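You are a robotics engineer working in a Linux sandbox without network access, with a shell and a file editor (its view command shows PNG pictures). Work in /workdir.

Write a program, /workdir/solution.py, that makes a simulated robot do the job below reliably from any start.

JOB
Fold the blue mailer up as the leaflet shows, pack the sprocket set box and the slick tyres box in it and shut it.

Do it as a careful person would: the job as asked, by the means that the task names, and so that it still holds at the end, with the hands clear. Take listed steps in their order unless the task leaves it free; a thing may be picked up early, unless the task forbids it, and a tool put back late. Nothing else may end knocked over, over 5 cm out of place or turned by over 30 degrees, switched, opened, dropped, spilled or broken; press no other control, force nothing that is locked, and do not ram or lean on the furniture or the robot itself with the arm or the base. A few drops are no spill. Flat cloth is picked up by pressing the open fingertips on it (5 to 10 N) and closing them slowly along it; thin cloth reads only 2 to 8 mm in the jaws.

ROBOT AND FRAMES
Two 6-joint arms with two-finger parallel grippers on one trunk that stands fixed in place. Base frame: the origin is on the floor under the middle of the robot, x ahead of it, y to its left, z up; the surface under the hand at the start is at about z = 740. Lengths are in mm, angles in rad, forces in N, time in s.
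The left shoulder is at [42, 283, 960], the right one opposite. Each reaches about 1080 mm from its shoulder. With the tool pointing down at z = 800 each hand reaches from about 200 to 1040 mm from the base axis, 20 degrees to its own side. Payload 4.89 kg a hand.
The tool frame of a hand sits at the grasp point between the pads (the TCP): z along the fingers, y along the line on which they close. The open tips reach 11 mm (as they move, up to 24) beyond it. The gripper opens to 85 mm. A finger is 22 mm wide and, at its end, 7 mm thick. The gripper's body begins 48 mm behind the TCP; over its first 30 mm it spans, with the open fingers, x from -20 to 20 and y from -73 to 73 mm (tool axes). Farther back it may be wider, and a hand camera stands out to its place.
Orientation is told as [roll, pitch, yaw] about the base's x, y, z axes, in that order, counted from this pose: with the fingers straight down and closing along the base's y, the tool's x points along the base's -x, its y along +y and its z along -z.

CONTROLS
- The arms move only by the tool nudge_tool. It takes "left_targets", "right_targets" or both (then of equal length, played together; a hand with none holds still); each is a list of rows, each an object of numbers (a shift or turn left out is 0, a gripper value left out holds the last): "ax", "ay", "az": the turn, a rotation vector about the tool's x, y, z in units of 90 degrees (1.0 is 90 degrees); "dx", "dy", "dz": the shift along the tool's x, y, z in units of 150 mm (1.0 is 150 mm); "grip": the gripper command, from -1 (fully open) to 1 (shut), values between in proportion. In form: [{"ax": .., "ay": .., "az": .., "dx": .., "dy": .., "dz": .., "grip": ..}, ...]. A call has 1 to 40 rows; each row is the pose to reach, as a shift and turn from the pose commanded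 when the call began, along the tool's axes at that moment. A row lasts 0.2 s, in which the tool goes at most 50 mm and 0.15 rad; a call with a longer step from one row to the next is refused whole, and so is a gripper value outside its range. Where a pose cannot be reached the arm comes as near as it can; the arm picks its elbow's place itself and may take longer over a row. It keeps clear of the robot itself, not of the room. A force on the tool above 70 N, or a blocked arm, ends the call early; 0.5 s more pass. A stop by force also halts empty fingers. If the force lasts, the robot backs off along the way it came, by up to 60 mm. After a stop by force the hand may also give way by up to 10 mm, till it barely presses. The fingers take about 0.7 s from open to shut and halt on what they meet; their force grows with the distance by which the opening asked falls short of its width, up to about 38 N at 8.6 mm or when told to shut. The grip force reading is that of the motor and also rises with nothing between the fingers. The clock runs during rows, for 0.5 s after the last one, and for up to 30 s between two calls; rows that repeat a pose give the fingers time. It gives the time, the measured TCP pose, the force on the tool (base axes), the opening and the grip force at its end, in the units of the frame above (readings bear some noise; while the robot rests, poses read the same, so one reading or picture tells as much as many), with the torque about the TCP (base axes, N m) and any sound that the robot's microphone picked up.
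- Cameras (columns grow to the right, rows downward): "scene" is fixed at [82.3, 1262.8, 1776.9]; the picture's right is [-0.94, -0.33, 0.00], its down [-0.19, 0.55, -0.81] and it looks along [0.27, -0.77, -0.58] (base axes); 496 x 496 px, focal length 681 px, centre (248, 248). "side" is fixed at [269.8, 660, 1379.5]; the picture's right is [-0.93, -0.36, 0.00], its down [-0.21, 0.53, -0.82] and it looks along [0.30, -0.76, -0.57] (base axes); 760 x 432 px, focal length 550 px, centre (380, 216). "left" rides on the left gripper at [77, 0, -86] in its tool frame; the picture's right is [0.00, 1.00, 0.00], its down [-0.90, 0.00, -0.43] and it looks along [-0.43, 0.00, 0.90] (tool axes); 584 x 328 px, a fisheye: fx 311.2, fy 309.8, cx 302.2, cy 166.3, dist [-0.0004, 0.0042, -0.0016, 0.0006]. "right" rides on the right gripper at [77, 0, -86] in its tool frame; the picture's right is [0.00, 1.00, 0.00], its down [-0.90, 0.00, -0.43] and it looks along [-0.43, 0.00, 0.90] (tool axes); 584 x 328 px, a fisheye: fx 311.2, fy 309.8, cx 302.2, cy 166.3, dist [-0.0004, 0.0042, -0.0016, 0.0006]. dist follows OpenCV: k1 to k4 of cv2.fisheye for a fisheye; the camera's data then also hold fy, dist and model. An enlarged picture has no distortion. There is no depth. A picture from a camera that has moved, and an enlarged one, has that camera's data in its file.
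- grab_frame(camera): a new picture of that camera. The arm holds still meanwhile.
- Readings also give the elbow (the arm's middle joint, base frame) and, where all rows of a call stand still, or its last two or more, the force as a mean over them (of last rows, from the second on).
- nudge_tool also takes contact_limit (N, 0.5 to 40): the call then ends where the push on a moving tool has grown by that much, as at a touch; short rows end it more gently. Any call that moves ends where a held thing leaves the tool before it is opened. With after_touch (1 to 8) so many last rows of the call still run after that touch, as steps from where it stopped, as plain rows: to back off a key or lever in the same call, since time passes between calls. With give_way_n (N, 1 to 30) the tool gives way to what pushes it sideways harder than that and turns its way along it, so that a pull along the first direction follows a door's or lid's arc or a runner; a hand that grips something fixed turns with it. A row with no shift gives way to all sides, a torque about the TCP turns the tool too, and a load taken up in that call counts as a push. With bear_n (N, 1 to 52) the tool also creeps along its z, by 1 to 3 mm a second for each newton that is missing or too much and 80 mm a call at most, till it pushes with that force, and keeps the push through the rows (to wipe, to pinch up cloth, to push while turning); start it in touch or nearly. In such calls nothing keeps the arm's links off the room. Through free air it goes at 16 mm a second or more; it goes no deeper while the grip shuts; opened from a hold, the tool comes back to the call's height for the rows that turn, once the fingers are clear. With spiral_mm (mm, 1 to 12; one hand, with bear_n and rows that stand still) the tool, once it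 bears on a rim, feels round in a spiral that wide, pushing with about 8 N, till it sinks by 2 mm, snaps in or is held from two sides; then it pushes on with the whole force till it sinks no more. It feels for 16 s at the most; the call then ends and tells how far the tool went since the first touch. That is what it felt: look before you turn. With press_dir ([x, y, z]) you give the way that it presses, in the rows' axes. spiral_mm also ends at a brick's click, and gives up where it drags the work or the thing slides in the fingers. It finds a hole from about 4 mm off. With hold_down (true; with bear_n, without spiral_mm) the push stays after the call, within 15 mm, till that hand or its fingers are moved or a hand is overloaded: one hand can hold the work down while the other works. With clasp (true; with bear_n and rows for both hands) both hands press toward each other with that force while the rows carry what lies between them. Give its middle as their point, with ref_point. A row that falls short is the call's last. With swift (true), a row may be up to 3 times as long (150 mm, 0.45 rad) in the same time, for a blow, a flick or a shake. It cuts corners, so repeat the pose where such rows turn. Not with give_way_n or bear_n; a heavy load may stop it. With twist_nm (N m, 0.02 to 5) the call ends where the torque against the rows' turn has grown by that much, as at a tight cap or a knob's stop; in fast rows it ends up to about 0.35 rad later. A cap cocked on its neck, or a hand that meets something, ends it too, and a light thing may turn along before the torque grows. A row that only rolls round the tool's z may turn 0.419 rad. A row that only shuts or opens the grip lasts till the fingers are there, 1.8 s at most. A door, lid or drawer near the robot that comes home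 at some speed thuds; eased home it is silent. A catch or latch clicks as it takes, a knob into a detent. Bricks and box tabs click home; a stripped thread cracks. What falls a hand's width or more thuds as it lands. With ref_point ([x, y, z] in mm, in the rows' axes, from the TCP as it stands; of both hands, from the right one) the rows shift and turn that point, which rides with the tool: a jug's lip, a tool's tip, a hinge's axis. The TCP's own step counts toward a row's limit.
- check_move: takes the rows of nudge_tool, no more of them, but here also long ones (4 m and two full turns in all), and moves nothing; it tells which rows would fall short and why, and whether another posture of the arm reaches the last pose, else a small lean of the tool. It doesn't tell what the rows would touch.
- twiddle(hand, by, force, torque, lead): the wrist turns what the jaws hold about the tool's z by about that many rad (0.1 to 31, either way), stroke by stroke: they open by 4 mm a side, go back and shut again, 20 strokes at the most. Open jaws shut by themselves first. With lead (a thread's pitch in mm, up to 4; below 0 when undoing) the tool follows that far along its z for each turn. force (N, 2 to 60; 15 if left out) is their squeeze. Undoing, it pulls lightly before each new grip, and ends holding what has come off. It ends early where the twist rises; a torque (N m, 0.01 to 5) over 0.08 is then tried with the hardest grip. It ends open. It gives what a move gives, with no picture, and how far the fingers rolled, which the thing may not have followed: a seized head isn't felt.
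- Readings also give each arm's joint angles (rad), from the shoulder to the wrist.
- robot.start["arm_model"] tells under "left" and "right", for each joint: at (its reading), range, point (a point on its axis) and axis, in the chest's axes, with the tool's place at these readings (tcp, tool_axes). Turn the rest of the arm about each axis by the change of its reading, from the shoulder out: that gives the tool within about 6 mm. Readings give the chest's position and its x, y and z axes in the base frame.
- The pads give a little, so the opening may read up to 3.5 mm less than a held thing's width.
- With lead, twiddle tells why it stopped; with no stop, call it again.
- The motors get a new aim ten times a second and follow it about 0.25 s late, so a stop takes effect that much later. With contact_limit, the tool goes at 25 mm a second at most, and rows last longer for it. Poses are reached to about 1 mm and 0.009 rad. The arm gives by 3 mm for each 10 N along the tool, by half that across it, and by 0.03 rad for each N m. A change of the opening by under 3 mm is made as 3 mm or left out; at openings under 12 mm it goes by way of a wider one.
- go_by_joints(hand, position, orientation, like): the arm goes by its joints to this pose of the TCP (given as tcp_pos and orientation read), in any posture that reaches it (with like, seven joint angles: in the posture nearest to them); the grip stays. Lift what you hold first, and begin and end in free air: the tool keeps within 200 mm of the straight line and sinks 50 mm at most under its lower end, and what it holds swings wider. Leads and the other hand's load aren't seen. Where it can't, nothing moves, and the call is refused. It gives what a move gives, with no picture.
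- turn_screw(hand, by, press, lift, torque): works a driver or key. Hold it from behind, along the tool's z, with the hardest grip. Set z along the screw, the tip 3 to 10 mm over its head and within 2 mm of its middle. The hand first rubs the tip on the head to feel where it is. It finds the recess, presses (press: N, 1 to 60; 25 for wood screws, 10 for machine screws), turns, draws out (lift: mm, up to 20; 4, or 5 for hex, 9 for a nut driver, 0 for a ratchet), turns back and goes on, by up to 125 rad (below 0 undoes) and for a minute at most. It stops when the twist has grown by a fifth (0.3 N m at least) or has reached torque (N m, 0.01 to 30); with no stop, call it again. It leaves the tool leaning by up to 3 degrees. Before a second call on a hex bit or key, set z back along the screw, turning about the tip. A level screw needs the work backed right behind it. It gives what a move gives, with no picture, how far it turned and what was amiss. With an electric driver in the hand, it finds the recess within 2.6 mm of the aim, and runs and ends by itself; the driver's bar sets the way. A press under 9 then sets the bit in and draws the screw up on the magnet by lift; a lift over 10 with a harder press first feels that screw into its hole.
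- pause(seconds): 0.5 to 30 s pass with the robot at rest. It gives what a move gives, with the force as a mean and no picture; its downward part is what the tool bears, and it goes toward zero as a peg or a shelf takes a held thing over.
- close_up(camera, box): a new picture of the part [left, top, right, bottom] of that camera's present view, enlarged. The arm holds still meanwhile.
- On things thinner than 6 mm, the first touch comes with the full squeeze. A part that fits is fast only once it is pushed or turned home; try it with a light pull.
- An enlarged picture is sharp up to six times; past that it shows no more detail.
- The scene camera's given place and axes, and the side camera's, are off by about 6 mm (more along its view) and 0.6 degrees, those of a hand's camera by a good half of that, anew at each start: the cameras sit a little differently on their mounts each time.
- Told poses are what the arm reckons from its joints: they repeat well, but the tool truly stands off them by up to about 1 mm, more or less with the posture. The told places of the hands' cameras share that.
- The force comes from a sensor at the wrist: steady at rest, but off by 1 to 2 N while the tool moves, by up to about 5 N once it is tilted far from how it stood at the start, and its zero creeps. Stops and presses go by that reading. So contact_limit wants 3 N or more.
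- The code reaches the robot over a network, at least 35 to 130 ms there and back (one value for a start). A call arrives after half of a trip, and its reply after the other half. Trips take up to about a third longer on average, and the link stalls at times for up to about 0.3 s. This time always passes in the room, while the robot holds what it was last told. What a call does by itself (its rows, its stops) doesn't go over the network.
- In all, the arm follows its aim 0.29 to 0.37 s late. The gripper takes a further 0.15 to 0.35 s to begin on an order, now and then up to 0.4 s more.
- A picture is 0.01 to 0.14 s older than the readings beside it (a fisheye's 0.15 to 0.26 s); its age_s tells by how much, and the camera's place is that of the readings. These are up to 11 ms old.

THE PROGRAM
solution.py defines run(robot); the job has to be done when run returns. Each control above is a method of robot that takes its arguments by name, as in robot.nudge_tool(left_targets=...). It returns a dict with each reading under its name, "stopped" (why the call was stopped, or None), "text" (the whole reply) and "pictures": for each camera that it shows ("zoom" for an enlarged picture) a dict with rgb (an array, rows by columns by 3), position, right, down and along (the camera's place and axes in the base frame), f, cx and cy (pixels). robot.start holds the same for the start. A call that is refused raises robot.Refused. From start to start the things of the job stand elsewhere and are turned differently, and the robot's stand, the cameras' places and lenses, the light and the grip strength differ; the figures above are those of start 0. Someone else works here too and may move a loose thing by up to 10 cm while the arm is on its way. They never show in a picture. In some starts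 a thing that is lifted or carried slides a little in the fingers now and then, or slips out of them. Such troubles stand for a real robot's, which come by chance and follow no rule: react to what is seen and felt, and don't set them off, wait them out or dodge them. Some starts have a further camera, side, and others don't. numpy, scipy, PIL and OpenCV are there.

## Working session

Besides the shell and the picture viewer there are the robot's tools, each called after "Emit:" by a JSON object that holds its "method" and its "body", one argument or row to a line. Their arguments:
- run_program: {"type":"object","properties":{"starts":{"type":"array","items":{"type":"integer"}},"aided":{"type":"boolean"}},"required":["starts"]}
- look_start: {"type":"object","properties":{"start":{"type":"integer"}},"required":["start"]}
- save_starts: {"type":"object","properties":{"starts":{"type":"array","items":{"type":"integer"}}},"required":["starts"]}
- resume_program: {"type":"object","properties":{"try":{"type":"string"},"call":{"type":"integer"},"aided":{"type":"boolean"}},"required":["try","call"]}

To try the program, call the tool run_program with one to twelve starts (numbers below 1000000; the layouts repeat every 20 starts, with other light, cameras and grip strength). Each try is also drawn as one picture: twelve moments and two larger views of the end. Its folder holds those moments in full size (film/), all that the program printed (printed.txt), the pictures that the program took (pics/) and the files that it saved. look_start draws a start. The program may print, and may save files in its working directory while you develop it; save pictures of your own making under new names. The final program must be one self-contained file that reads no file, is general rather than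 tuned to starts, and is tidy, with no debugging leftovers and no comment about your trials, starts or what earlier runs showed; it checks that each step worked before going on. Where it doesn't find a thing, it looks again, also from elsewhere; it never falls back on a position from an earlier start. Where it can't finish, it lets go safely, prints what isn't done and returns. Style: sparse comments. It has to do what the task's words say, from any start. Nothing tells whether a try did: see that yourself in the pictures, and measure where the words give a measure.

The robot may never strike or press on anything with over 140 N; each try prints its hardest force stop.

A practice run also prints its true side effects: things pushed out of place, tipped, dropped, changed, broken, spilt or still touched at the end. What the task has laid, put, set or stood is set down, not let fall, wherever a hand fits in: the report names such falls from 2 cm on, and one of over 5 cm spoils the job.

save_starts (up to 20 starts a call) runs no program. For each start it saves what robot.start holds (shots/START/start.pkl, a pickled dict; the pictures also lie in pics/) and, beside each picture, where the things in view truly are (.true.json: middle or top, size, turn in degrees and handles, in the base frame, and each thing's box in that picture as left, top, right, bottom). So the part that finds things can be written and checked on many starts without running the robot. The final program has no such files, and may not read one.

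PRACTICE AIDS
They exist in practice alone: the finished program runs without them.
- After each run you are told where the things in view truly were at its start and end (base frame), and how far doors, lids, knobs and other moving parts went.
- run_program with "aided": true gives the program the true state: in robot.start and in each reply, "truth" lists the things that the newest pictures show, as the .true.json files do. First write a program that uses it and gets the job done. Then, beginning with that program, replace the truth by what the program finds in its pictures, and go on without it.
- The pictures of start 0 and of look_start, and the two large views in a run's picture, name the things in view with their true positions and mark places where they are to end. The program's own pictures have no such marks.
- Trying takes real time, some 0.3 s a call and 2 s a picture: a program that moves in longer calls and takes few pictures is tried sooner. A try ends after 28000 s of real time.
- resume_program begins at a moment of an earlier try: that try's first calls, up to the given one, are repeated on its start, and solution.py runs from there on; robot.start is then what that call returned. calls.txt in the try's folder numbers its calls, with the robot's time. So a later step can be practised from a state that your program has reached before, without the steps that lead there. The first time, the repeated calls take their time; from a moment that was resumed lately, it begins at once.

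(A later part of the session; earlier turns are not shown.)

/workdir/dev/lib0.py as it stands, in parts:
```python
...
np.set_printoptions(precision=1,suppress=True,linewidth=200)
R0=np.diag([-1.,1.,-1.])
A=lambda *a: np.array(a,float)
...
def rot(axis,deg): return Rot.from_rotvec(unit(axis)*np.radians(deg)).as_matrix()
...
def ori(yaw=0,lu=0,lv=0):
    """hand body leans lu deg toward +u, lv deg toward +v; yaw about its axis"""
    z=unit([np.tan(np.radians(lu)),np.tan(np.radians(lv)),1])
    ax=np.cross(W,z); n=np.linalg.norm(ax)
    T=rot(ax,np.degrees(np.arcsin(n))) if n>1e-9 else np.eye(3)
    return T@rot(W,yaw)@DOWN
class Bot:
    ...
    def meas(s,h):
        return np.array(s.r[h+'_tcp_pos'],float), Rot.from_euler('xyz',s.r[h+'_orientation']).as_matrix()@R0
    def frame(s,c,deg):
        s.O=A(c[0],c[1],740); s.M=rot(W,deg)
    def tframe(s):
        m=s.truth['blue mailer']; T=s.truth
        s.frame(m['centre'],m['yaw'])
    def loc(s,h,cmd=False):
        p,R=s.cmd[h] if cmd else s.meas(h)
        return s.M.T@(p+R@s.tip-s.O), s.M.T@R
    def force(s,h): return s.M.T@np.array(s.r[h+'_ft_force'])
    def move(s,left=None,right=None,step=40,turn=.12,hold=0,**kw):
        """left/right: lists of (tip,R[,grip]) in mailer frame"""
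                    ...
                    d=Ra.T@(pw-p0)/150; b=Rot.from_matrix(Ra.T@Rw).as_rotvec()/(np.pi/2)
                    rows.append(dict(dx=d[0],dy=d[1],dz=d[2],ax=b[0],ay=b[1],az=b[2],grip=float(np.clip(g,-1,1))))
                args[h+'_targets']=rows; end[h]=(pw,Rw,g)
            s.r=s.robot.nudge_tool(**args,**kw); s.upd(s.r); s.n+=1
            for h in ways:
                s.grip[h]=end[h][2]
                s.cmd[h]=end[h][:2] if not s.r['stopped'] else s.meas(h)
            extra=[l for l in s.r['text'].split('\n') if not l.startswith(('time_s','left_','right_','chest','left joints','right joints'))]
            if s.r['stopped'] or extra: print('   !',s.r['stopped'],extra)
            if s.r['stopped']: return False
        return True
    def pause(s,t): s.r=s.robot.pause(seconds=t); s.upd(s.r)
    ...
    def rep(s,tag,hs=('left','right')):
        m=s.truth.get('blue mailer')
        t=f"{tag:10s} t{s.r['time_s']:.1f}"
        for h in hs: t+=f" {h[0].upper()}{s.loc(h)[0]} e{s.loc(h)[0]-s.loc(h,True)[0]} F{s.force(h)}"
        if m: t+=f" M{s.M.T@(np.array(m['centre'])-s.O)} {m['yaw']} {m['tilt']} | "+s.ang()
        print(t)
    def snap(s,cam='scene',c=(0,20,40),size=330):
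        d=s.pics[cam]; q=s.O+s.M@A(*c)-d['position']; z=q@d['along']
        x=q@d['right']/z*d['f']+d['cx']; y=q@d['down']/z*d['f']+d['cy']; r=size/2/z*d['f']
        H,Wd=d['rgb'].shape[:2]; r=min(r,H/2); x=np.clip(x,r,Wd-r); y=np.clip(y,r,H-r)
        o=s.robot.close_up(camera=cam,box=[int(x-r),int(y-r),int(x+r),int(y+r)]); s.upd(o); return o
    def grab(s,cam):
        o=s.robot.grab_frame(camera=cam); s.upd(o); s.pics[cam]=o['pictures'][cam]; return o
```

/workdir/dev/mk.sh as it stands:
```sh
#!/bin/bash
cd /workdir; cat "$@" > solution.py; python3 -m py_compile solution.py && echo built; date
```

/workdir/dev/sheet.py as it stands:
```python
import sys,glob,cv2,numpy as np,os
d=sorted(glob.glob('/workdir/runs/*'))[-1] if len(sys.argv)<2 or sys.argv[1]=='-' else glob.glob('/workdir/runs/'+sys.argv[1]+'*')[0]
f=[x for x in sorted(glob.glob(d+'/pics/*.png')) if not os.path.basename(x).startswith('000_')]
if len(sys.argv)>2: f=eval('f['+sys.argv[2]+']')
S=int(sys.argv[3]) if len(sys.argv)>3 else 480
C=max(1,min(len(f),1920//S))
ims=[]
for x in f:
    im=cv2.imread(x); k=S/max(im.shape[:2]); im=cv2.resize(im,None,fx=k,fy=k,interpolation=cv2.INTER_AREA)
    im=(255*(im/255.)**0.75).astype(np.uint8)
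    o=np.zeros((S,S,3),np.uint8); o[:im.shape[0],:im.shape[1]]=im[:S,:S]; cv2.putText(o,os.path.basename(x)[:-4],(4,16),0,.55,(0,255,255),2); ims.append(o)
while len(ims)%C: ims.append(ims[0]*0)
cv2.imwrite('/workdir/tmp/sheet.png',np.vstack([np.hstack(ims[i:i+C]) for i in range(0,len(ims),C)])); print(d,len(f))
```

View /workdir/tmp/sheet.png

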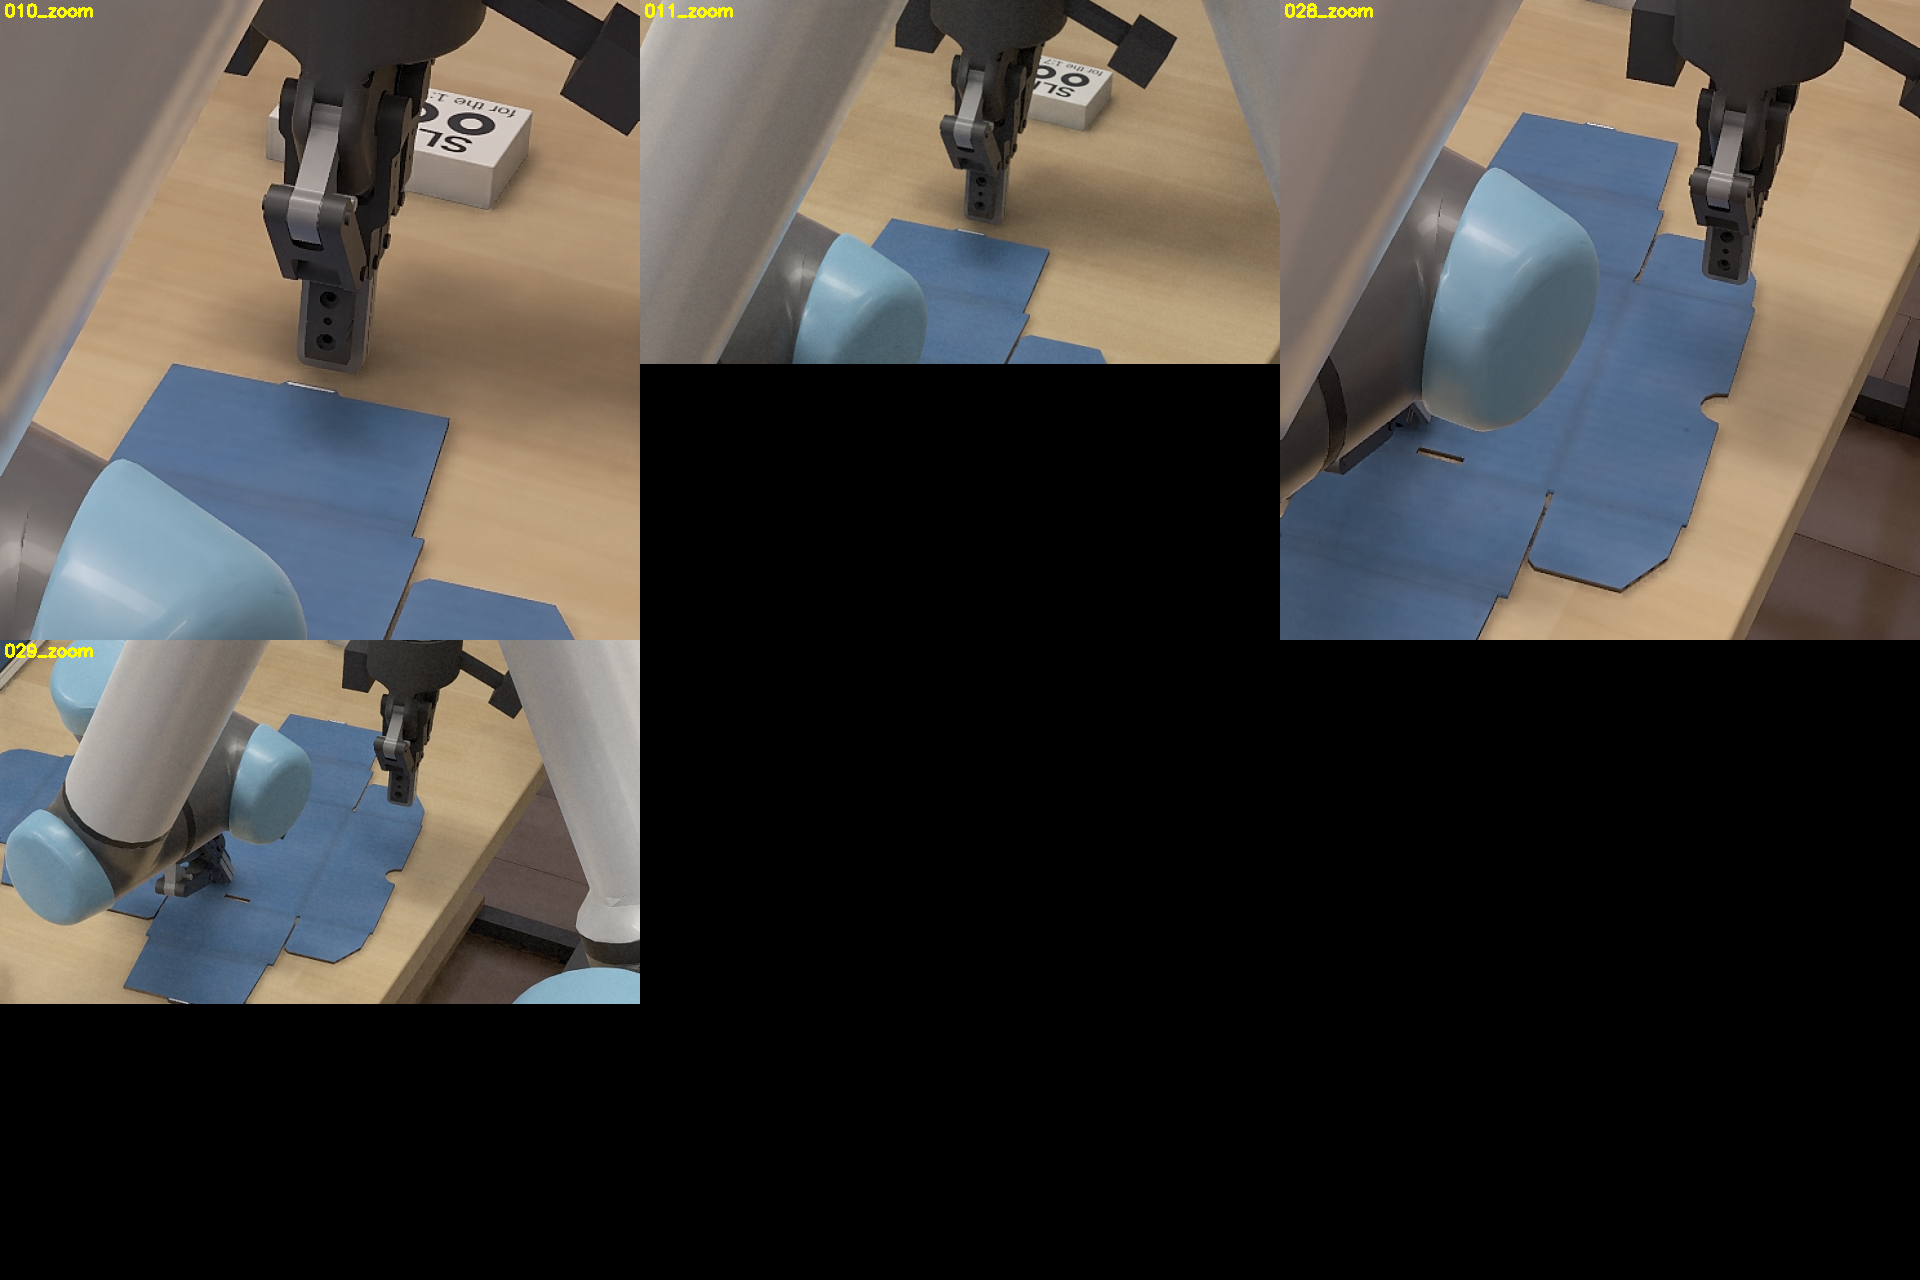

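```bash
cd /workdir; python3 - <<'E'
s=open('dev/lib0.py').read()
s=s.replace("R0=np.diag","LOG=open('log.txt','w'); T0=time.time()\ndef print(*a):\n    LOG.write(' '.join(str(x) for x in a)+'\\n'); LOG.flush()\nR0=np.diag",1)
s=s.replace("if s.r['stopped'] or extra: print('   !',s.r['stopped'],extra)","if s.r['stopped'] or extra: print('   !',str(extra or s.r['stopped']).replace('the force on the tool changed by as much as was asked; the commanded pose now lies on the row','touch')[:260].replace(\"'s line, as far along as the tool got\",''))")
s=s.replace("""t=f"{tag:10s} t{s.r['time_s']:.1f}\"""","""t=f"{tag:7s} t{s.r['time_s']:.0f}/{time.time()-T0:.0f}\"""")
s=s.replace("        print(t)\n","        print(' '.join(t.replace('[ ','[').replace('[ ','[').split()))\n")
open('dev/lib0.py','w').write(s)
E
cat > dev/e1.py <<'E'
def hold(b,h,p,R,n=15):
    b.move(**{h:[((p[0],p[1],14),R,1)]}); b.move(**{h:[((p[0],p[1],-5),)]},step=3,contact_limit=5)
    d=b.loc(h,True)[1].T@(-W)
    b.move(**{h:[(None,)]},hold=3,bear_n=n,hold_down=True,press_dir=list(d)); b.rep('hold')
def run(robot):
    b=Bot(robot); b.tframe(); b.grab('side'); b.rep('start')
    RL=ori(0,-30,10); RR=ori(0,0,0); r=('right',)
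    b.move(left=[((-55,20,150),RL,1)],right=[((45,-135,120),RR,1)],hold=1)
    hold(b,'left',(-55,20),RL,20)
    b.move(right=[((45,-135,8),)],hold=1)
    b.move(right=[((45,-135,-5),)],step=2,contact_limit=3); b.rep('touchR',r)
    z0=b.loc('right')[0][2]
    b.move(right=[((45,-118,z0),)],step=2,contact_limit=6); b.rep('edge',r)
    p=b.loc('right')[0]
    b.move(right=[(p+A(0,1.5,0),)],hold=2); b.rep('press')
    for a in (3,6,10,15,20,30,40,50):
        t=np.radians(a)
        b.move(right=[((45,p[1]+62.5*(1-np.cos(t))+1.5,p[2]+62.5*np.sin(t)),)],step=3,hold=1); b.rep(f'a{a}',r)
    b.snap('side',(0,-50,40),300)
    b.move(right=[((45,-135,60),)],step=4,hold=2); b.rep('rel')
    b.pause(3); b.rep('pause')
E
dev/mk.sh dev/lib0.py dev/e1.py; cat > dev/last.sh <<'E'
#!/bin/bash
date; d=$(ls -d /workdir/runs/* | tail -1); echo $d; cat $d/log.txt
E
chmod +x dev/last.sh
```

```text
built
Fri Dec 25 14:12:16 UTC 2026
```

Emit:
{"method": "run_program", "body": {
  "starts": [13],
  "aided": true
}}

```text
start 13: the program ran to its end; ended at 34 s after 20 calls; force stops 0; side effects: spares mailer is still touched; picture: runs/006_start13/film.png
truly, at the start (base frame, mm): blue mailer middle [451.0, -15.0, 741.0], turned -83.0 degrees; sprocket set box middle [577.0, 275.0, 749.0], turned 129.0 degrees; blue mailer inside top [455.0, -14.0, 743.0], turned -83.0 degrees; slick tyres box middle [509.0, -392.0, 749.0], turned 1.0 degrees; blue mailer right inner wall middle [474.0, -197.0, 741.0], turned to -0.0 degrees (shut 90.0, open 0.0); blue mailer right wall top middle [469.0, -163.0, 741.0], turned to -0.0 degrees (shut 90.0, open 0.0); blue mailer right back ear middle [544.0, -106.0, 741.0], turned to 0.0 degrees (shut 90.0, open 0.0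); blue mailer left lid wing middle [602.0, 100.0, 741.0], turned to 0.0 degrees (shut 90.0, open 0.0); blue mailer right outer wall middle [465.0, -129.0, 741.0], turned to -0.0 degrees (shut 90.0, open 0.0); blue mailer right lid wing middle [626.0, -88.0, 741.0], turned to 0.0 degrees (shut 90.0, open 0.0); blue mailer left back ear middle [519.0, 97.0, 741.0], turned to 0.0 degrees (shut 90.0, open 0.0); blue mailer right front ear middle [383.0, -127.0, 741.0], turned to -0.0 degrees (shut 90.0, open 0.0); blue mailer tuck flap middle [691.0, 16.0, 741.0], turned to -0.0 degrees (shut 90.0, open 0.0); blue mailer left inner wall middle [428.0, 168.0, 741.0], turned to -0.0 degrees (shut 90.0, open 0.0); blue mailer left wall top middle [432.0, 134.0, 741.0], turned to -0.0 degrees (shut 90.0, open 0.0); blue mailer lid middle [614.0, 6.0, 741.0], turned to -0.0 degrees (shut 90.0, open 0.0)
truly, at the end (base frame, mm): blue mailer middle [451.0, -15.0, 741.0], turned -83.0 degrees; sprocket set box middle [577.0, 275.0, 749.0], turned 129.0 degrees; blue mailer inside top [455.0, -14.0, 743.0], turned -83.0 degrees; slick tyres box middle [509.0, -392.0, 749.0], turned 1.0 degrees; blue mailer left outer wall middle [436.0, 99.0, 742.0], turned to 0.0 degrees (shut 90.0, open 0.0); blue mailer left back ear middle [519.0, 97.0, 742.0], turned to 0.0 degrees (shut 90.0, open 0.0); blue mailer left wall top middle [432.0, 134.0, 742.0], turned to -0.0 degrees (shut 90.0, open 0.0); blue mailer back wall middle [533.0, -4.0, 741.0], turned to 0.0 degrees (shut 90.0, open 0.0); blue mailer front wall middle [369.0, -25.0, 742.0], turned to -0.0 degrees (shut 90.0, open 0.0); blue mailer right front ear middle [383.0, -127.0, 742.0], turned to -0.0 degrees (shut 90.0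, open 0.0); blue mailer left front ear middle [357.0, 77.0, 742.0], turned to 0.0 degrees (shut 90.0, open 0.0); blue mailer left inner wall middle [428.0, 168.0, 742.0], turned to -0.0 degrees (shut 90.0, open 0.0); blue mailer left lid wing middle [602.0, 100.0, 742.0], turned to 0.0 degrees (shut 90.0, open 0.0); blue mailer lid middle [614.0, 6.0, 742.0], turned to -0.0 degrees (shut 90.0, open 0.0); blue mailer right outer wall middle [465.0, -129.0, 742.0], turned to -0.0 degrees (shut 90.0, open 0.0); blue mailer right back ear middle [545.0, -106.0, 742.0], turned to -0.0 degrees (shut 90.0, open 0.0)
truly, parts that move: blue mailer right inner wall turns from 90 (shut) to 0 (open) degrees: -0 at the start, -0 to -0 on the way, -0 at the end; blue mailer right wall top turns from 90 (shut) to 0 (open) degrees: -0 at the start, -0 to -0 on the way, -0 at the end; blue mailer right back ear turns from 90 (shut) to 0 (open) degrees: 0 at the start, 0 to 0 on the way, -0 at the end; blue mailer left lid wing turns from 90 (shut) to 0 (open) degrees: 0 at the start, 0 to 0 on the way, 0 at the end; blue mailer right outer wall turns from 90 (shut) to 0 (open) degrees: -0 at the start, -0 to -0 on the way, -0 at the end; blue mailer right lid wing turns from 90 (shut) to 0 (open) degrees: 0 at the start, 0 to 0 on the way, 0 at the end; blue mailer left back ear turns from 90 (shut) to 0 (open) degrees: 0 at the start, 0 to 0 on the way, 0 at the end; blue mailer right front ear turns from 90 (shut) to 0 (open) degrees: -0 at the start, -0 to -0 on the way, -0 at the end
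```

```bash
cd /workdir; dev/last.sh
```

```text
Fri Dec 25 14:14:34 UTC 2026
/workdir/runs/006_start13
start t0/1 L[-271.3 256.7 297.7] e[0. 0. 0.] F[0. 0. 0.] R[341.5 94. 267.6] e[0. 0. 0.] F[0. 0. 0.] M[0. 0. 1.] -83.0 0 |
   ! ["stopped in row 6 (left hand): touch"]
hold t8/14 L[-55.3 20.1 4.5] e[0.1 0. -1.4] F[-1.3 -1.7 20.6] R[44.6 -135.7 120.2] e[-0.4 -0.7 0.2] F[0.2 -0.5 -0.9] M[0. 0. 1.] -83.0 0 |
   ! ["stopped in row 7 (right hand): touch"]
touchR t12/22 R[44.6 -136.3 0.1] e[0. 0. 0.] F[0.2 -0.8 -0.4] M[0. 0. 1.] -83.0 0 |
   ! ["stopped in row 8 (right hand): touch"]
edge t14/26 R[45.3 -126.6 0.5] e[0. 0. 0.] F[0.1 -0.4 -0.3] M[0. 0. 1.] -83.0 0 |
press t15/29 L[-55.2 20.1 4.4] e[0.1 0. -1.4] F[-1.1 -1.7 20.7] R[45.3 -125. 0.3] e[-0.1 0.1 -0.2] F[-0.6 -1.3 0.7] M[0. 0. 1.] -83.0 0 |
a3 t16/31 R[44.8 -125. 3.5] e[-0.2 -0. -0.3] F[-0.6 -0.1 -0.7] M[0. 0. 1.] -83.0 0 |
a6 t18/34 R[44.4 -124.4 6.6] e[-0.6 0.4 -0.4] F[0.4 -0.8 -0.8] M[0. 0. 1.] -83.0 0 |
a10 t19/37 R[44.5 -124.7 10.5] e[-0.5 -0.5 -0.9] F[-0.6 -0.9 -0.9] M[0. 0. 1.] -83.0 0 |
a15 t20/41 R[44.7 -123. 16.8] e[-0.3 -0. 0.1] F[-0.5 -0.5 -1.2] M[0. 0. 1.] -83.0 0 |
a20 t22/44 R[44.9 -121.6 21.7] e[-0.1 -0.3 -0.2] F[-0.1 -0.1 -1.2] M[0. 0. 1.] -83.0 0 |
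a30 t24/47 R[45. -116.3 31.7] e[0. 0.4 -0.1] F[0.3 -0.6 -0.7] M[0. 0. 1.] -83.0 0 |
a40 t25/51 R[44.4 -110.6 40.3] e[-0.6 -0.1 -0.4] F[0.7 -0.9 -1.2] M[0. 0. 1.] -83.0 0 |
a50 t27/54 R[44.7 -103.2 48.3] e[-0.3 -0.4 -0.1] F[-0.1 -0.8 -0.5] M[0. 0. 1.] -83.0 0 |
rel t30/61 L[-55.1 20.2 4.4] e[0.2 0.1 -1.4] F[-0.8 -1.3 20.7] R[44.5 -135.3 59.2] e[-0.5 -0.3 -0.8] F[0.5 -0.1 -0.4] M[0. 0. 1.] -83.0 0 |
pause t34/68 L[-55.1 20.2 4.4] e[0.2 0.1 -1.4] F[-0.9 -1.5 20.5] R[44.5 -135.3 59.2] e[-0.5 -0.3 -0.8] F[0.6 -0.2 -0.2] M[0. 0. 1.] -83.0 0 |
```

```bash
cd /workdir; cat runs/006_start13/calls.txt | head -9; cat > dev/e1.py <<'E'
def run(robot):
    b=Bot(robot); b.frame((451,-15),-83); r=('right',); b.rep('start')
    b.move(right=[((45,-130,0.5),)],hold=1)
    for v in range(-127,-116):
        b.move(right=[((45,v,0.5),)],hold=2); b.rep(f'v{v}',r)
        if b.force('right')[1]<-6: break
    b.snap('side',(45,-120,10),100)
    p=b.loc('right',True)[0]
    for a in (3,6,10,15,20,30,40,50):
        t=np.radians(a)
        b.move(right=[((45,p[1]+62.5*(1-np.cos(t)),p[2]+62.5*np.sin(t)),)],step=3,hold=1); b.rep(f'a{a}',r)
    b.snap('side',(0,-50,40),300)
    b.move(right=[((45,-135,60),)],step=4,hold=2); b.rep('rel')
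    b.pause(3); b.rep('pause')
E
python3 - <<'E'
s=open('/workdir/dev/lib0.py').read()
s=s.replace("d=s.pics[cam];","d=s.pics.get(cam) or s.grab(cam)['pictures'][cam];")
open('/workdir/dev/lib0.py','w').write(s)
E
dev/mk.sh dev/lib0.py dev/e1.py
```

```text
1 0.1 s grab_frame
2 3.2 s nudge_tool
3 4.8 s nudge_tool
4 6.5 s nudge_tool
5 8.1 s nudge_tool
6 9.6 s nudge_tool
7 11.6 s nudge_tool
8 13.7 s nudge_tool
9 15.0 s nudge_tool
built
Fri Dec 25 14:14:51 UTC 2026
```

Emit:
{"method": "resume_program", "body": {
  "try": "006_start13",
  "call": 7,
  "aided": true
}}

```text
start 13: the program ran to its end; ended at 41 s after 21 calls; force stops 0; side effects: spares mailer is still touched; picture: runs/007_start13/film.png
truly, at the start (base frame, mm): blue mailer middle [451.0, -15.0, 741.0], turned -83.0 degrees; sprocket set box middle [577.0, 275.0, 749.0], turned 129.0 degrees; blue mailer inside top [455.0, -14.0, 743.0], turned -83.0 degrees; slick tyres box middle [509.0, -392.0, 749.0], turned 1.0 degrees; blue mailer right inner wall middle [474.0, -197.0, 741.0], turned to -0.0 degrees (shut 90.0, open 0.0); blue mailer right wall top middle [469.0, -163.0, 741.0], turned to -0.0 degrees (shut 90.0, open 0.0); blue mailer right back ear middle [544.0, -106.0, 741.0], turned to 0.0 degrees (shut 90.0, open 0.0); blue mailer left lid wing middle [602.0, 100.0, 741.0], turned to 0.0 degrees (shut 90.0, open 0.0); blue mailer right outer wall middle [465.0, -129.0, 741.0], turned to -0.0 degrees (shut 90.0, open 0.0); blue mailer right lid wing middle [626.0, -88.0, 741.0], turned to 0.0 degrees (shut 90.0, open 0.0); blue mailer left back ear middle [519.0, 97.0, 741.0], turned to 0.0 degrees (shut 90.0, open 0.0); blue mailer right front ear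 middle [383.0, -127.0, 741.0], turned to -0.0 degrees (shut 90.0, open 0.0); blue mailer tuck flap middle [691.0, 16.0, 741.0], turned to -0.0 degrees (shut 90.0, open 0.0); blue mailer left inner wall middle [428.0, 168.0, 741.0], turned to -0.0 degrees (shut 90.0, open 0.0); blue mailer left wall top middle [432.0, 134.0, 741.0], turned to -0.0 degrees (shut 90.0, open 0.0); blue mailer lid middle [614.0, 6.0, 741.0], turned to -0.0 degrees (shut 90.0, open 0.0)
truly, at the end (base frame, mm): blue mailer middle [453.0, -15.0, 741.0], turned -82.0 degrees; sprocket set box middle [577.0, 275.0, 749.0], turned 129.0 degrees; blue mailer inside top [457.0, -15.0, 743.0], turned -82.0 degrees; slick tyres box middle [509.0, -392.0, 749.0], turned 1.0 degrees; blue mailer left outer wall middle [436.0, 98.0, 742.0], turned to 0.0 degrees (shut 90.0, open 0.0); blue mailer left back ear middle [519.0, 98.0, 742.0], turned to 0.1 degrees (shut 90.0, open 0.0); blue mailer left wall top middle [431.0, 133.0, 742.0], turned to -0.0 degrees (shut 90.0, open 0.0); blue mailer back wall middle [535.0, -3.0, 741.0], turned to 0.0 degrees (shut 90.0, open 0.0); blue mailer front wall middle [371.0, -27.0, 742.0], turned to 0.4 degrees (shut 90.0, open 0.0); blue mailer left front ear middle [357.0, 74.0, 742.0], turned to 0.0 degrees (shut 90.0, open 0.0); blue mailer right front ear middle [387.0, -129.0, 742.0], turned to 0.0 degrees (shut 90.0, open 0.0); blue mailer left inner wall middle [426.0, 167.0, 742.0], turned to -0.0 degrees (shut 90.0, open 0.0); blue mailer left lid wing middle [602.0, 102.0, 741.0], turned to 0.0 degrees (shut 90.0, open 0.0); blue mailer lid middle [616.0, 8.0, 742.0], turned to -0.0 degrees (shut 90.0, open 0.0); blue mailer right outer wall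 middle [470.0, -129.0, 742.0], turned to -0.0 degrees (shut 90.0, open 0.0); blue mailer right back ear middle [548.0, -105.0, 742.0], turned to -0.0 degrees (shut 90.0, open 0.0)
truly, parts that move: blue mailer right inner wall turns from 90 (shut) to 0 (open) degrees: -0 at the start, -0 to -0 on the way, -0 at the end; blue mailer right wall top turns from 90 (shut) to 0 (open) degrees: -0 at the start, -0 to -0 on the way, -0 at the end; blue mailer right back ear turns from 90 (shut) to 0 (open) degrees: 0 at the start, 0 to 0 on the way, -0 at the end; blue mailer left lid wing turns from 90 (shut) to 0 (open) degrees: 0 at the start, 0 to 0 on the way, 0 at the end; blue mailer right outer wall turns from 90 (shut) to 0 (open) degrees: -0 at the start, -0 to -0 on the way, -0 at the end; blue mailer right lid wing turns from 90 (shut) to 0 (open) degrees: 0 at the start, 0 to 0 on the way, 0 at the end; blue mailer left back ear turns from 90 (shut) to 0 (open) degrees: 0 at the start, 0 to 0.1 on the way, 0.1 at the end; blue mailer right front ear turns from 90 (shut) to 0 (open) degrees: -0 at the start, -0 to -0 on the way, 0 at the end
```

```bash
cd /workdir; dev/last.sh; python3 dev/sheet.py - : 760
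```

```text
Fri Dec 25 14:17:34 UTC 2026
/workdir/runs/007_start13
start t12/20 L[-55.3 20.1 4.5] e[0. 0. 0.] F[-1.1 -1.7 20.8] R[44.8 -136.1 0.2] e[0. 0. 0.] F[0.2 -0.8 -0.4] M[0. 0. 1.] -83.0 0 |
v-127 t14/25 R[45. -127.1 0.9] e[0. -0.1 0.4] F[0.1 -1. -0.7] M[0. 0. 1.] -83.0 0 |
v-126 t15/29 R[45.4 -126.1 0.8] e[0.4 -0.1 0.3] F[0.1 -0.6 -0.4] M[0. 0. 1.] -83.0 0 |
v-125 t17/31 R[44.9 -125.3 1.1] e[-0.1 -0.3 0.6] F[-0.4 -0.7 -0.7] M[0. 0. 1.] -83.0 0 |
v-124 t18/35 R[45.3 -124.2 0.4] e[0.3 -0.2 -0.1] F[-0.8 -2.5 -0.5] M[0. 0. 1.] -83.0 0 |
v-123 t20/38 R[45.4 -124.1 0.4] e[0.4 -1.1 -0.1] F[0.5 -3.5 -0.2] M[0. 0. 1.] -83.0 0 |
v-122 t21/42 R[45.5 -123.9 0.5] e[0.5 -1.9 0. ] F[1.5 -5.7 0.4] M[0. 0. 1.] -83.0 0 |
v-121 t22/46 R[46.1 -123. 0.4] e[1.1 -2. -0.1] F[2.4 -6.6 0.7] M[0.1 1. 1. ] -82.0 0 |
a3 t24/52 R[46.2 -122.4 2.8] e[1.2 -1.5 -1. ] F[2.4 -4.3 -1.1] M[0.1 1. 1. ] -82.0 0 | FW2
a6 t25/55 R[45.5 -121.9 6. ] e[0.5 -1.3 -1. ] F[0.4 -3.9 -0.8] M[0.2 2. 1. ] -82.0 0 | FW4
a10 t26/58 R[44.8 -119.9 11. ] e[-0.2 0.2 -0.4] F[0.4 -0.8 -0.8] M[0.2 2. 1. ] -82.0 0 |
a15 t28/61 R[45.1 -118.9 16.3] e[0.1 -0.1 -0.4] F[0.1 -0.1 -1. ] M[0.2 2. 1. ] -82.0 0 |
a20 t29/64 R[44.6 -117.6 21.5] e[-0.4 -0.3 -0.4] F[-0. -1. -1.3] M[0.2 2. 1. ] -82.0 0 |
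a30 t31/68 R[44.3 -112.7 31.4] e[-0.7 -0. -0.3] F[0.7 -0.7 -1.2] M[0.2 2. 1. ] -82.0 0 |
a40 t33/71 R[44.8 -106.4 40.6] e[-0.2 -0. -0.1] F[0.7 -1.4 -1.1] M[0.2 2. 1. ] -82.0 0 |
a50 t34/75 R[44.6 -98.7 48.6] e[-0.4 -0. 0.2] F[-0.2 -0.8 -0.8] M[0.2 2. 1. ] -82.0 0 |
rel t38/83 L[-55.2 21.3 4.5] e[0.1 1.2 -0. ] F[-0.6 -0.2 20.8] R[44.4 -134.8 60.3] e[-0.6 0.2 0.3] F[0.8 -1.2 -1.1] M[0.2 2. 1. ] -82.0 0 |
pause t41/89 L[-55.2 21.3 4.5] e[0.1 1.2 -0. ] F[-0.3 -0.1 20.6] R[44.4 -134.7 60.3] e[-0.6 0.3 0.3] F[1. -1.2 -1.2] M[0.2 2. 1. ] -82.0 0 |
/workdir/runs/007_start13 3
```

```bash
cd /workdir; cat > dev/e1.py <<'E'
def G(gap): return 1-gap/42.5
def tipl(gap): return np.interp(gap,[0,20,40,60,70,85],[24,23.6,22,18.6,16,11])
def hold(b,h,p,R,n=15,gap=0):
    o=R[:,2]*(24-tipl(gap))
    b.move(**{h:[(A(p[0],p[1],16)+o,R,G(gap))]}); b.move(**{h:[(A(p[0],p[1],-5)+o,)]},step=4,contact_limit=5)
    d=b.loc(h,True)[1].T@(-W)
    b.move(**{h:[(None,)]},hold=3,bear_n=n,hold_down=True,press_dir=list(d)); b.rep('hold')
def run(robot):
    b=Bot(robot); b.tframe(); b.grab('side'); b.rep('start')
    RL=ori(0,0,25); RR=ori(0,0,0); r=('right',)
    b.move(left=[((0,35,150),RL,G(60))],right=[((0,-132,120),RR,G(40))],hold=1)
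    hold(b,'left',(0,35),RL,25,60)
    b.move(right=[((0,-132,7),)])
    b.move(right=[((0,-132,-7),)],step=3,contact_limit=3); b.rep('touchR',r)
    z0=b.loc('right')[0][2]
    b.move(right=[((0,-125,z0+.3),)],step=4)
    d=list(b.loc('right',True)[1].T@V)
    b.move(right=[(None,)],hold=4,bear_n=6,press_dir=d); b.rep('edge',r)
    b.cmd['right']=b.meas('right'); p=b.loc('right')[0]
    arc=lambda a:((0,p[1]+62.5*(1-np.cos(np.radians(a))),p[2]+62.5*np.sin(np.radians(a))),)
    b.move(right=[arc(a) for a in range(2,32,2)],bear_n=6,press_dir=d); b.rep('a30',r)
    b.cmd['right']=b.meas('right'); b.pause(1); b.rep('p',r)
    b.move(right=[arc(a) for a in range(34,54,4)],hold=2); b.rep('a50',r)
    b.move(right=[((0,-80,35),)],step=5,hold=3); b.rep('x',r)
    b.move(right=[((0,-125,20),)],step=10,hold=3); b.rep('rel',r)
    for v in (-64,-50,-35,-20):
        b.move(right=[((0,-80,30),),((0,v,30),)],step=8,hold=4); b.rep(f'v{v}',r)
        b.move(right=[((0,-110,30),)],step=15,hold=2); b.rep('rel',r)
        b.pause(2); b.rep('pause',r)
    b.pause(10); b.rep('pause')
    b.move(right=[((0,-80,30),),((0,v,30),)],step=8,hold=4); b.rep(f'v{v}',r)
    b.pause(5); b.rep('held',r)
    b.move(right=[((0,-110,30),)],step=15,hold=2); b.rep('rel',r)
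    b.pause(5); b.rep('pause',r)
    b.snap('side',(0,-20,60),300)
E
dev/mk.sh dev/lib0.py dev/e1.py
```

```text
built
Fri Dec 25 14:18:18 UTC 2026
```

Emit:
{"method": "run_program", "body": {
  "starts": [13],
  "aided": true
}}

```text
start 13: the program ran to its end; ended at 87 s after 32 calls; force stops 1, the hardest at 70 N; side effects: spares mailer is still touched; picture: runs/008_start13/film.png
truly, at the start (base frame, mm): blue mailer middle [451.0, -15.0, 741.0], turned -83.0 degrees; sprocket set box middle [577.0, 275.0, 749.0], turned 129.0 degrees; blue mailer inside top [455.0, -14.0, 743.0], turned -83.0 degrees; slick tyres box middle [509.0, -392.0, 749.0], turned 1.0 degrees; blue mailer right inner wall middle [474.0, -197.0, 741.0], turned to -0.0 degrees (shut 90.0, open 0.0); blue mailer right wall top middle [469.0, -163.0, 741.0], turned to -0.0 degrees (shut 90.0, open 0.0); blue mailer right back ear middle [544.0, -106.0, 741.0], turned to 0.0 degrees (shut 90.0, open 0.0); blue mailer left lid wing middle [602.0, 100.0, 741.0], turned to 0.0 degrees (shut 90.0, open 0.0); blue mailer right outer wall middle [465.0, -129.0, 741.0], turned to -0.0 degrees (shut 90.0, open 0.0); blue mailer right lid wing middle [626.0, -88.0, 741.0], turned to 0.0 degrees (shut 90.0, open 0.0); blue mailer left back ear middle [519.0, 97.0, 741.0], turned to 0.0 degrees (shut 90.0, open 0.0); blue mailer right front ear middle [383.0, -127.0, 741.0], turned to -0.0 degrees (shut 90.0, open 0.0); blue mailer tuck flap middle [691.0, 16.0, 741.0], turned to -0.0 degrees (shut 90.0, open 0.0); blue mailer left inner wall middle [428.0, 168.0, 741.0], turned to -0.0 degrees (shut 90.0, open 0.0); blue mailer left wall top middle [432.0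, 134.0, 741.0], turned to -0.0 degrees (shut 90.0, open 0.0); blue mailer lid middle [614.0, 6.0, 741.0], turned to -0.0 degrees (shut 90.0, open 0.0)
truly, at the end (base frame, mm): blue mailer middle [457.0, -18.0, 741.0], turned -83.0 degrees; sprocket set box middle [577.0, 275.0, 749.0], turned 129.0 degrees; blue mailer inside top [461.0, -18.0, 743.0], turned -83.0 degrees; slick tyres box middle [509.0, -392.0, 749.0], turned 1.0 degrees; blue mailer back wall middle [540.0, -8.0, 741.0], turned to 0.0 degrees (shut 90.0, open 0.0); blue mailer front wall middle [376.0, -28.0, 749.0], turned to 14.2 degrees (shut 90.0, open 0.0); blue mailer left back ear middle [525.0, 94.0, 742.0], turned to 0.5 degrees (shut 90.0, open 0.0); blue mailer right back ear middle [551.0, -109.0, 742.0], turned to 0.3 degrees (shut 90.0, open 0.0); blue mailer left front ear middle [364.0, 73.0, 749.0], turned to -0.0 degrees (shut 90.0, open 0.0); blue mailer lid middle [620.0, 3.0, 742.0], turned to -0.0 degrees (shut 90.0, open 0.0); blue mailer right front ear middle [390.0, -130.0, 749.0], turned to -0.0 degrees (shut 90.0, open 0.0); blue mailer left outer wall middle [443.0, 96.0, 742.0], turned to 0.3 degrees (shut 90.0, open 0.0); blue mailer right outer wall middle [472.0, -132.0, 742.0], turned to 0.0 degrees (shut 90.0, open 0.0); blue mailer left lid wing middle [608.0, 97.0, 742.0], turned to 0.0 degrees (shut 90.0, open 0.0); blue mailer right lid wing middle [632.0, -92.0, 742.0], turned to 0.0 degrees (shut 90.0, open 0.0); blue mailer left wall top middle [438.0, 131.0, 742.0], turned to -0.0 degrees (shut 90.0, open 0.0)
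truly, parts that move: blue mailer right inner wall turns from 90 (shut) to 0 (open) degrees: -0 at the start, -0 to -0 on the way, -0 at the end; blue mailer right wall top turns from 90 (shut) to 0 (open) degrees: -0 at the start, -0 to -0 on the way, -0 at the end; blue mailer right back ear turns from 90 (shut) to 0 (open) degrees: 0 at the start, 0 to 0.3 on the way, 0.3 at the end; blue mailer left lid wing turns from 90 (shut) to 0 (open) degrees: 0 at the start, 0 to 0 on the way, 0 at the end; blue mailer right outer wall turns from 90 (shut) to 0 (open) degrees: -0 at the start, -0 to 1.1 on the way, 0 at the end; blue mailer right lid wing turns from 90 (shut) to 0 (open) degrees: 0 at the start, 0 to 0 on the way, 0 at the end; blue mailer left back ear turns from 90 (shut) to 0 (open) degrees: 0 at the start, 0 to 0.5 on the way, 0.5 at the end; blue mailer right front ear turns from 90 (shut) to 0 (open) degrees: -0 at the start, -0 to -0 on the way, -0 at the end
```

```bash
cd /workdir; dev/last.sh; python3 dev/sheet.py - : 760
```

```text
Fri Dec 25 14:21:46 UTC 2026
/workdir/runs/008_start13
start t0/1 L[-271.3 256.7 297.7] e[0. 0. 0.] F[0. 0. 0.] R[341.5 94. 267.6] e[0. 0. 0.] F[0. 0. 0.] M[0. 0. 1.] -83.0 0 |
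   ! ["stopped in row 5 (left hand): touch"]
hold t9/13 L[0.6 32.6 1.5] e[0.5 -0.3 -1.3] F[-1.8 -5. 24.6] R[ 0.1 -132.5 119.9] e[0.1 -0.5 -0.1] F[0.6 -0.7 -0.9] M[0. 0. 1.] -83.0 0 |
   ! ["stopped in row 5 (right hand): touch"]
touchR t12/20 R[ 0.2 -133.2 -1.2] e[0. 0. 0.] F[0.2 -0.6 -0.1] M[0. 0. 1.] -83.0 0 |
edge t15/26 R[-0.1 -124.2 -0.8] e[-0.1 0.8 0.1] F[-0.8 -5.2 -0.2] M[0. 0. 1.] -83.0 0 |
a30 t18/33 R[-0.1 -120.7 29.1] e[-0.1 -4.9 -1.3] F[0.8 -8. -1. ] M[0.1 1. 8. ] -83.0 7 | FW9 BW7 LOW1 ROW1
p t20/36 R[-0.1 -120.6 29.2] e[0. 0. 0.1] F[0.2 -7.6 -1.1] M[0.1 1. 8. ] -83.0 7 | FW9 BW7 LOW1 ROW1
a50 t22/40 R[0.5 -99.2 48.4] e[0.5 2.7 1.3] F[0.5 -0.5 -0.5] M[0.4 3. 1. ] -83.0 0 | FW14 LOW1 ROW1
x t24/44 R[0.6 -77.5 36.9] e[0.6 2.5 1.9] F[0.1 -1.2 -0.4] M[0.4 3. 1. ] -83.0 0 | FW14 LOW1 ROW1
rel t27/47 R[ 0.3 -121.7 21.5] e[0.3 3.3 1.5] F[0.3 -0.1 -0.3] M[0.4 3. 1. ] -83.0 0 | FW14 LOW1 ROW1
v-64 t30/52 R[-0.2 -60.9 31.7] e[-0.2 3.1 1.7] F[0.4 -1.3 -1.1] M[0.4 3. 1. ] -83.0 0 | FW14 LOW1 ROW1
rel t32/56 R[-0.3 -107.1 31.1] e[-0.3 2.9 1.1] F[-0. -1. -0.6] M[0.4 3. 1. ] -83.0 0 | FW14 LOW1 ROW1
pause t34/60 R[-0.2 -107. 31.1] e[-0.2 3. 1.1] F[-0. -1. -0.6] M[0.4 3. 1. ] -83.0 0 | FW14 LOW1 ROW1
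v-50 t38/64 R[-0.1 -47. 31.9] e[-0.1 3. 1.9] F[-0.3 -6. -0.7] M[0.4 3. 1. ] -83.0 0 | FW14 LOW1 ROW1
rel t40/67 R[ 0. -106.9 31.3] e[0. 3.1 1.3] F[-0.1 -0.5 -0.9] M[0.4 3. 1. ] -83.0 0 | FW14 LOW1 ROW1
pause t42/71 R[ 0. -106.8 31.3] e[0. 3.2 1.3] F[-0.2 -0.6 -1.2] M[0.4 3. 1. ] -83.0 0 | FW14 LOW1 ROW1
v-35 t46/76 R[-0.4 -36.2 32. ] e[-0.4 -1.2 2. ] F[-0.9 -20.8 1.1] M[0.4 3. 1. ] -83.0 0 | FW14 LOW1 ROW1
rel t48/80 R[ 0.1 -107.1 31.3] e[0.1 2.9 1.3] F[0.3 -0.2 -0.9] M[0.4 3. 1. ] -83.0 0 | FW14 LOW1 ROW1
pause t50/84 R[ 0.2 -107. 31.3] e[0.2 3. 1.3] F[0.2 -0.5 -0.7] M[0.4 3. 1. ] -83.0 0 | FW14 LOW1 ROW1
   ! ['stops so far: 1, the hardest at 70 N', 'stopped in row 14 (right hand): the force on the tool passed its limit at 70 N (the readings are from after the stop) (hand on the other arm); the commanded pose is now the measured one']
v-20 t54/90 R[0. -24.5 33. ] e[0. 0. 0.] F[-0.3 -0.6 -1.2] M[1.8 6.8 1. ] -83.0 0 | FW14 LBE0 LOW1
   ! ['stops so far: 1, the hardest at 70 N']
rel t56/94 R[-0.2 -111. 31.5] e[-0.2 -1. 1.5] F[-0.3 -0.4 -0.4] M[3.7 5.6 1. ] -83.0 0 | FW14 LBE0
pause t59/98 R[-0.2 -111. 31.4] e[-0.2 -1. 1.4] F[-0.6 -0.4 -0.6] M[3.7 5.6 1. ] -83.0 0 | FW14 LBE0
pause t69/113 L[0.8 39.3 3.4] e[0.7 6.4 0.6] F[0.3 1.6 3. ] R[-0.2 -111. 31.4] e[-0.2 -1. 1.4] F[-0.5 -0.2 -0.5] M[3.7 5.6 1. ] -83.0 0 | FW14 LBE0
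   ! ['stops so far: 1, the hardest at 70 N']
v-20 t73/119 R[-0.3 -21.7 29.7] e[-0.3 -1.7 -0.3] F[-0.4 -4.6 0.1] M[3.7 5.6 2. ] -83.0 0 | FW14 LBE0
held t79/126 R[-0.3 -21.7 29.7] e[-0.3 -1.7 -0.3] F[-0.3 -4.5 0.1] M[3.7 5.6 1. ] -83.0 0 | FW14 LBE0
   ! ['stops so far: 1, the hardest at 70 N']
rel t81/130 R[-0.4 -110.3 31.4] e[-0.4 -0.3 1.4] F[-0.4 -0.2 -0.6] M[3.7 5.6 1. ] -83.0 0 | FW14 LBE0
pause t87/137 R[-0.4 -110.3 31.4] e[-0.4 -0.3 1.4] F[-0.4 -0.7 -1. ] M[3.7 5.6 1. ] -83.0 0 | FW14 LBE0
/workdir/runs/008_start13 2
```

```bash
cd /workdir; python3 - <<'E'
s=open('/workdir/dev/lib0.py').read()
s+='''
def G(gap): return 1-gap/42.5
def tipl(gap): return np.sqrt(57.5**2-(gap/2-5.65)**2)-33.1
def hold(b,h,p,R,n=15,gap=0,z=18):
    o=R[:,2]*(24-tipl(gap))
    b.move(**{h:[(A(p[0],p[1],z)+o,R,G(gap))]}); b.move(**{h:[(A(p[0],p[1],-5)+o,)]},step=4,contact_limit=5)
    d=b.loc(h,True)[1].T@(-W)
    b.move(**{h:[(None,)]},hold=3,bear_n=n,hold_down=True,press_dir=list(d)); b.rep('hold',(h,))
def sync(b,h):
    p,R=b.meas(h); f=np.array(b.r[h+'_ft_force']); z=R[:,2]
    b.cmd[h]=(p-.33*f,b.cmd[h][1])
'''
open('/workdir/dev/lib0.py','w').write(s)
E
cat > dev/e1.py <<'E'
def run(robot):
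    b=Bot(robot); b.tframe(); b.grab('side'); b.rep('start')
    # portraits of the right hand by the left camera
    RC=rot(V,0)@ori(0,-50,0)@rot(W,0)
    RC=ori(-90,-50,0)
    RL=ori(0,-35,0); RR=ori(0,0,0); r=('right',); u=30
    b.move(left=[((-45,15,150),RL,1)],right=[((u,-132,120),RR,1)],hold=1)
    hold(b,'left',(-45,15),RL,35)
    b.move(right=[((u,-132,7),)])
    b.move(right=[((u,-132,-7),)],step=3,contact_limit=3); b.rep('touchR',r)
    z0=b.loc('right')[0][2]
    b.move(right=[((u,-125,z0+.3),)],step=4)
    d=list(b.loc('right',True)[1].T@V)
    b.move(right=[(None,)],hold=4,bear_n=7,press_dir=d); b.rep('edge',r)
    sync(b,'right'); p=b.loc('right',True)[0]
    arc=lambda a:((u,p[1]+62.5*(1-np.cos(np.radians(a))),p[2]+62.5*np.sin(np.radians(a))),)
    b.move(right=[arc(a) for a in range(2,22,2)],bear_n=7,press_dir=d); b.rep('a20',r)
    sync(b,'right'); p+=b.loc('right',True)[0]-arc(20)[0]
    b.move(right=[arc(a) for a in range(23,44,3)],bear_n=6,press_dir=d); b.rep('a41',r)
    sync(b,'right'); q=b.loc('right',True)[0]
    b.move(right=[(q+A(0,12,3),),((u,-75,35),)],step=4,hold=2); b.rep('x',r)
    b.move(right=[((u,-105,25),)],step=10,hold=3); b.rep('rel',r)
    b.cmd['right']=b.meas('right')
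    for v in (-64,-50,-38,-28):
        b.move(right=[((u,-80,30),),((u,v,30),)],step=8,hold=4); b.rep(f'v{v}',r)
        b.move(right=[((u,-100,30),)],step=15,hold=2); b.rep('rel',r)
    b.pause(10); b.rep('pause')
    b.move(right=[((u,-80,30),),((u,v,30),)],step=8,hold=4); b.rep(f'v{v}',r)
    b.pause(5); b.rep('held',r)
    b.move(right=[((u,-100,30),)],step=15,hold=2); b.rep('rel',r)
    b.pause(3); b.rep('pause',r)
    sync(b,'left')
    b.move(left=[((-45,15,120),),((-200,30,200),ori(90,-50,0),-1)],right=[((u,-100,120),),((100,30,120),RR)],hold=2); b.rep('photo')
    b.snap('side',(100,30,220),300)
    b.grab('left'); 
    b.move(right=[(None,ori(90,0,0))],hold=2); b.rep('photo')
    b.snap('side',(100,30,220),300)
    b.grab('left')
E
dev/mk.sh dev/lib0.py dev/e1.py
```

```text
built
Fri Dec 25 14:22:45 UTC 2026
```

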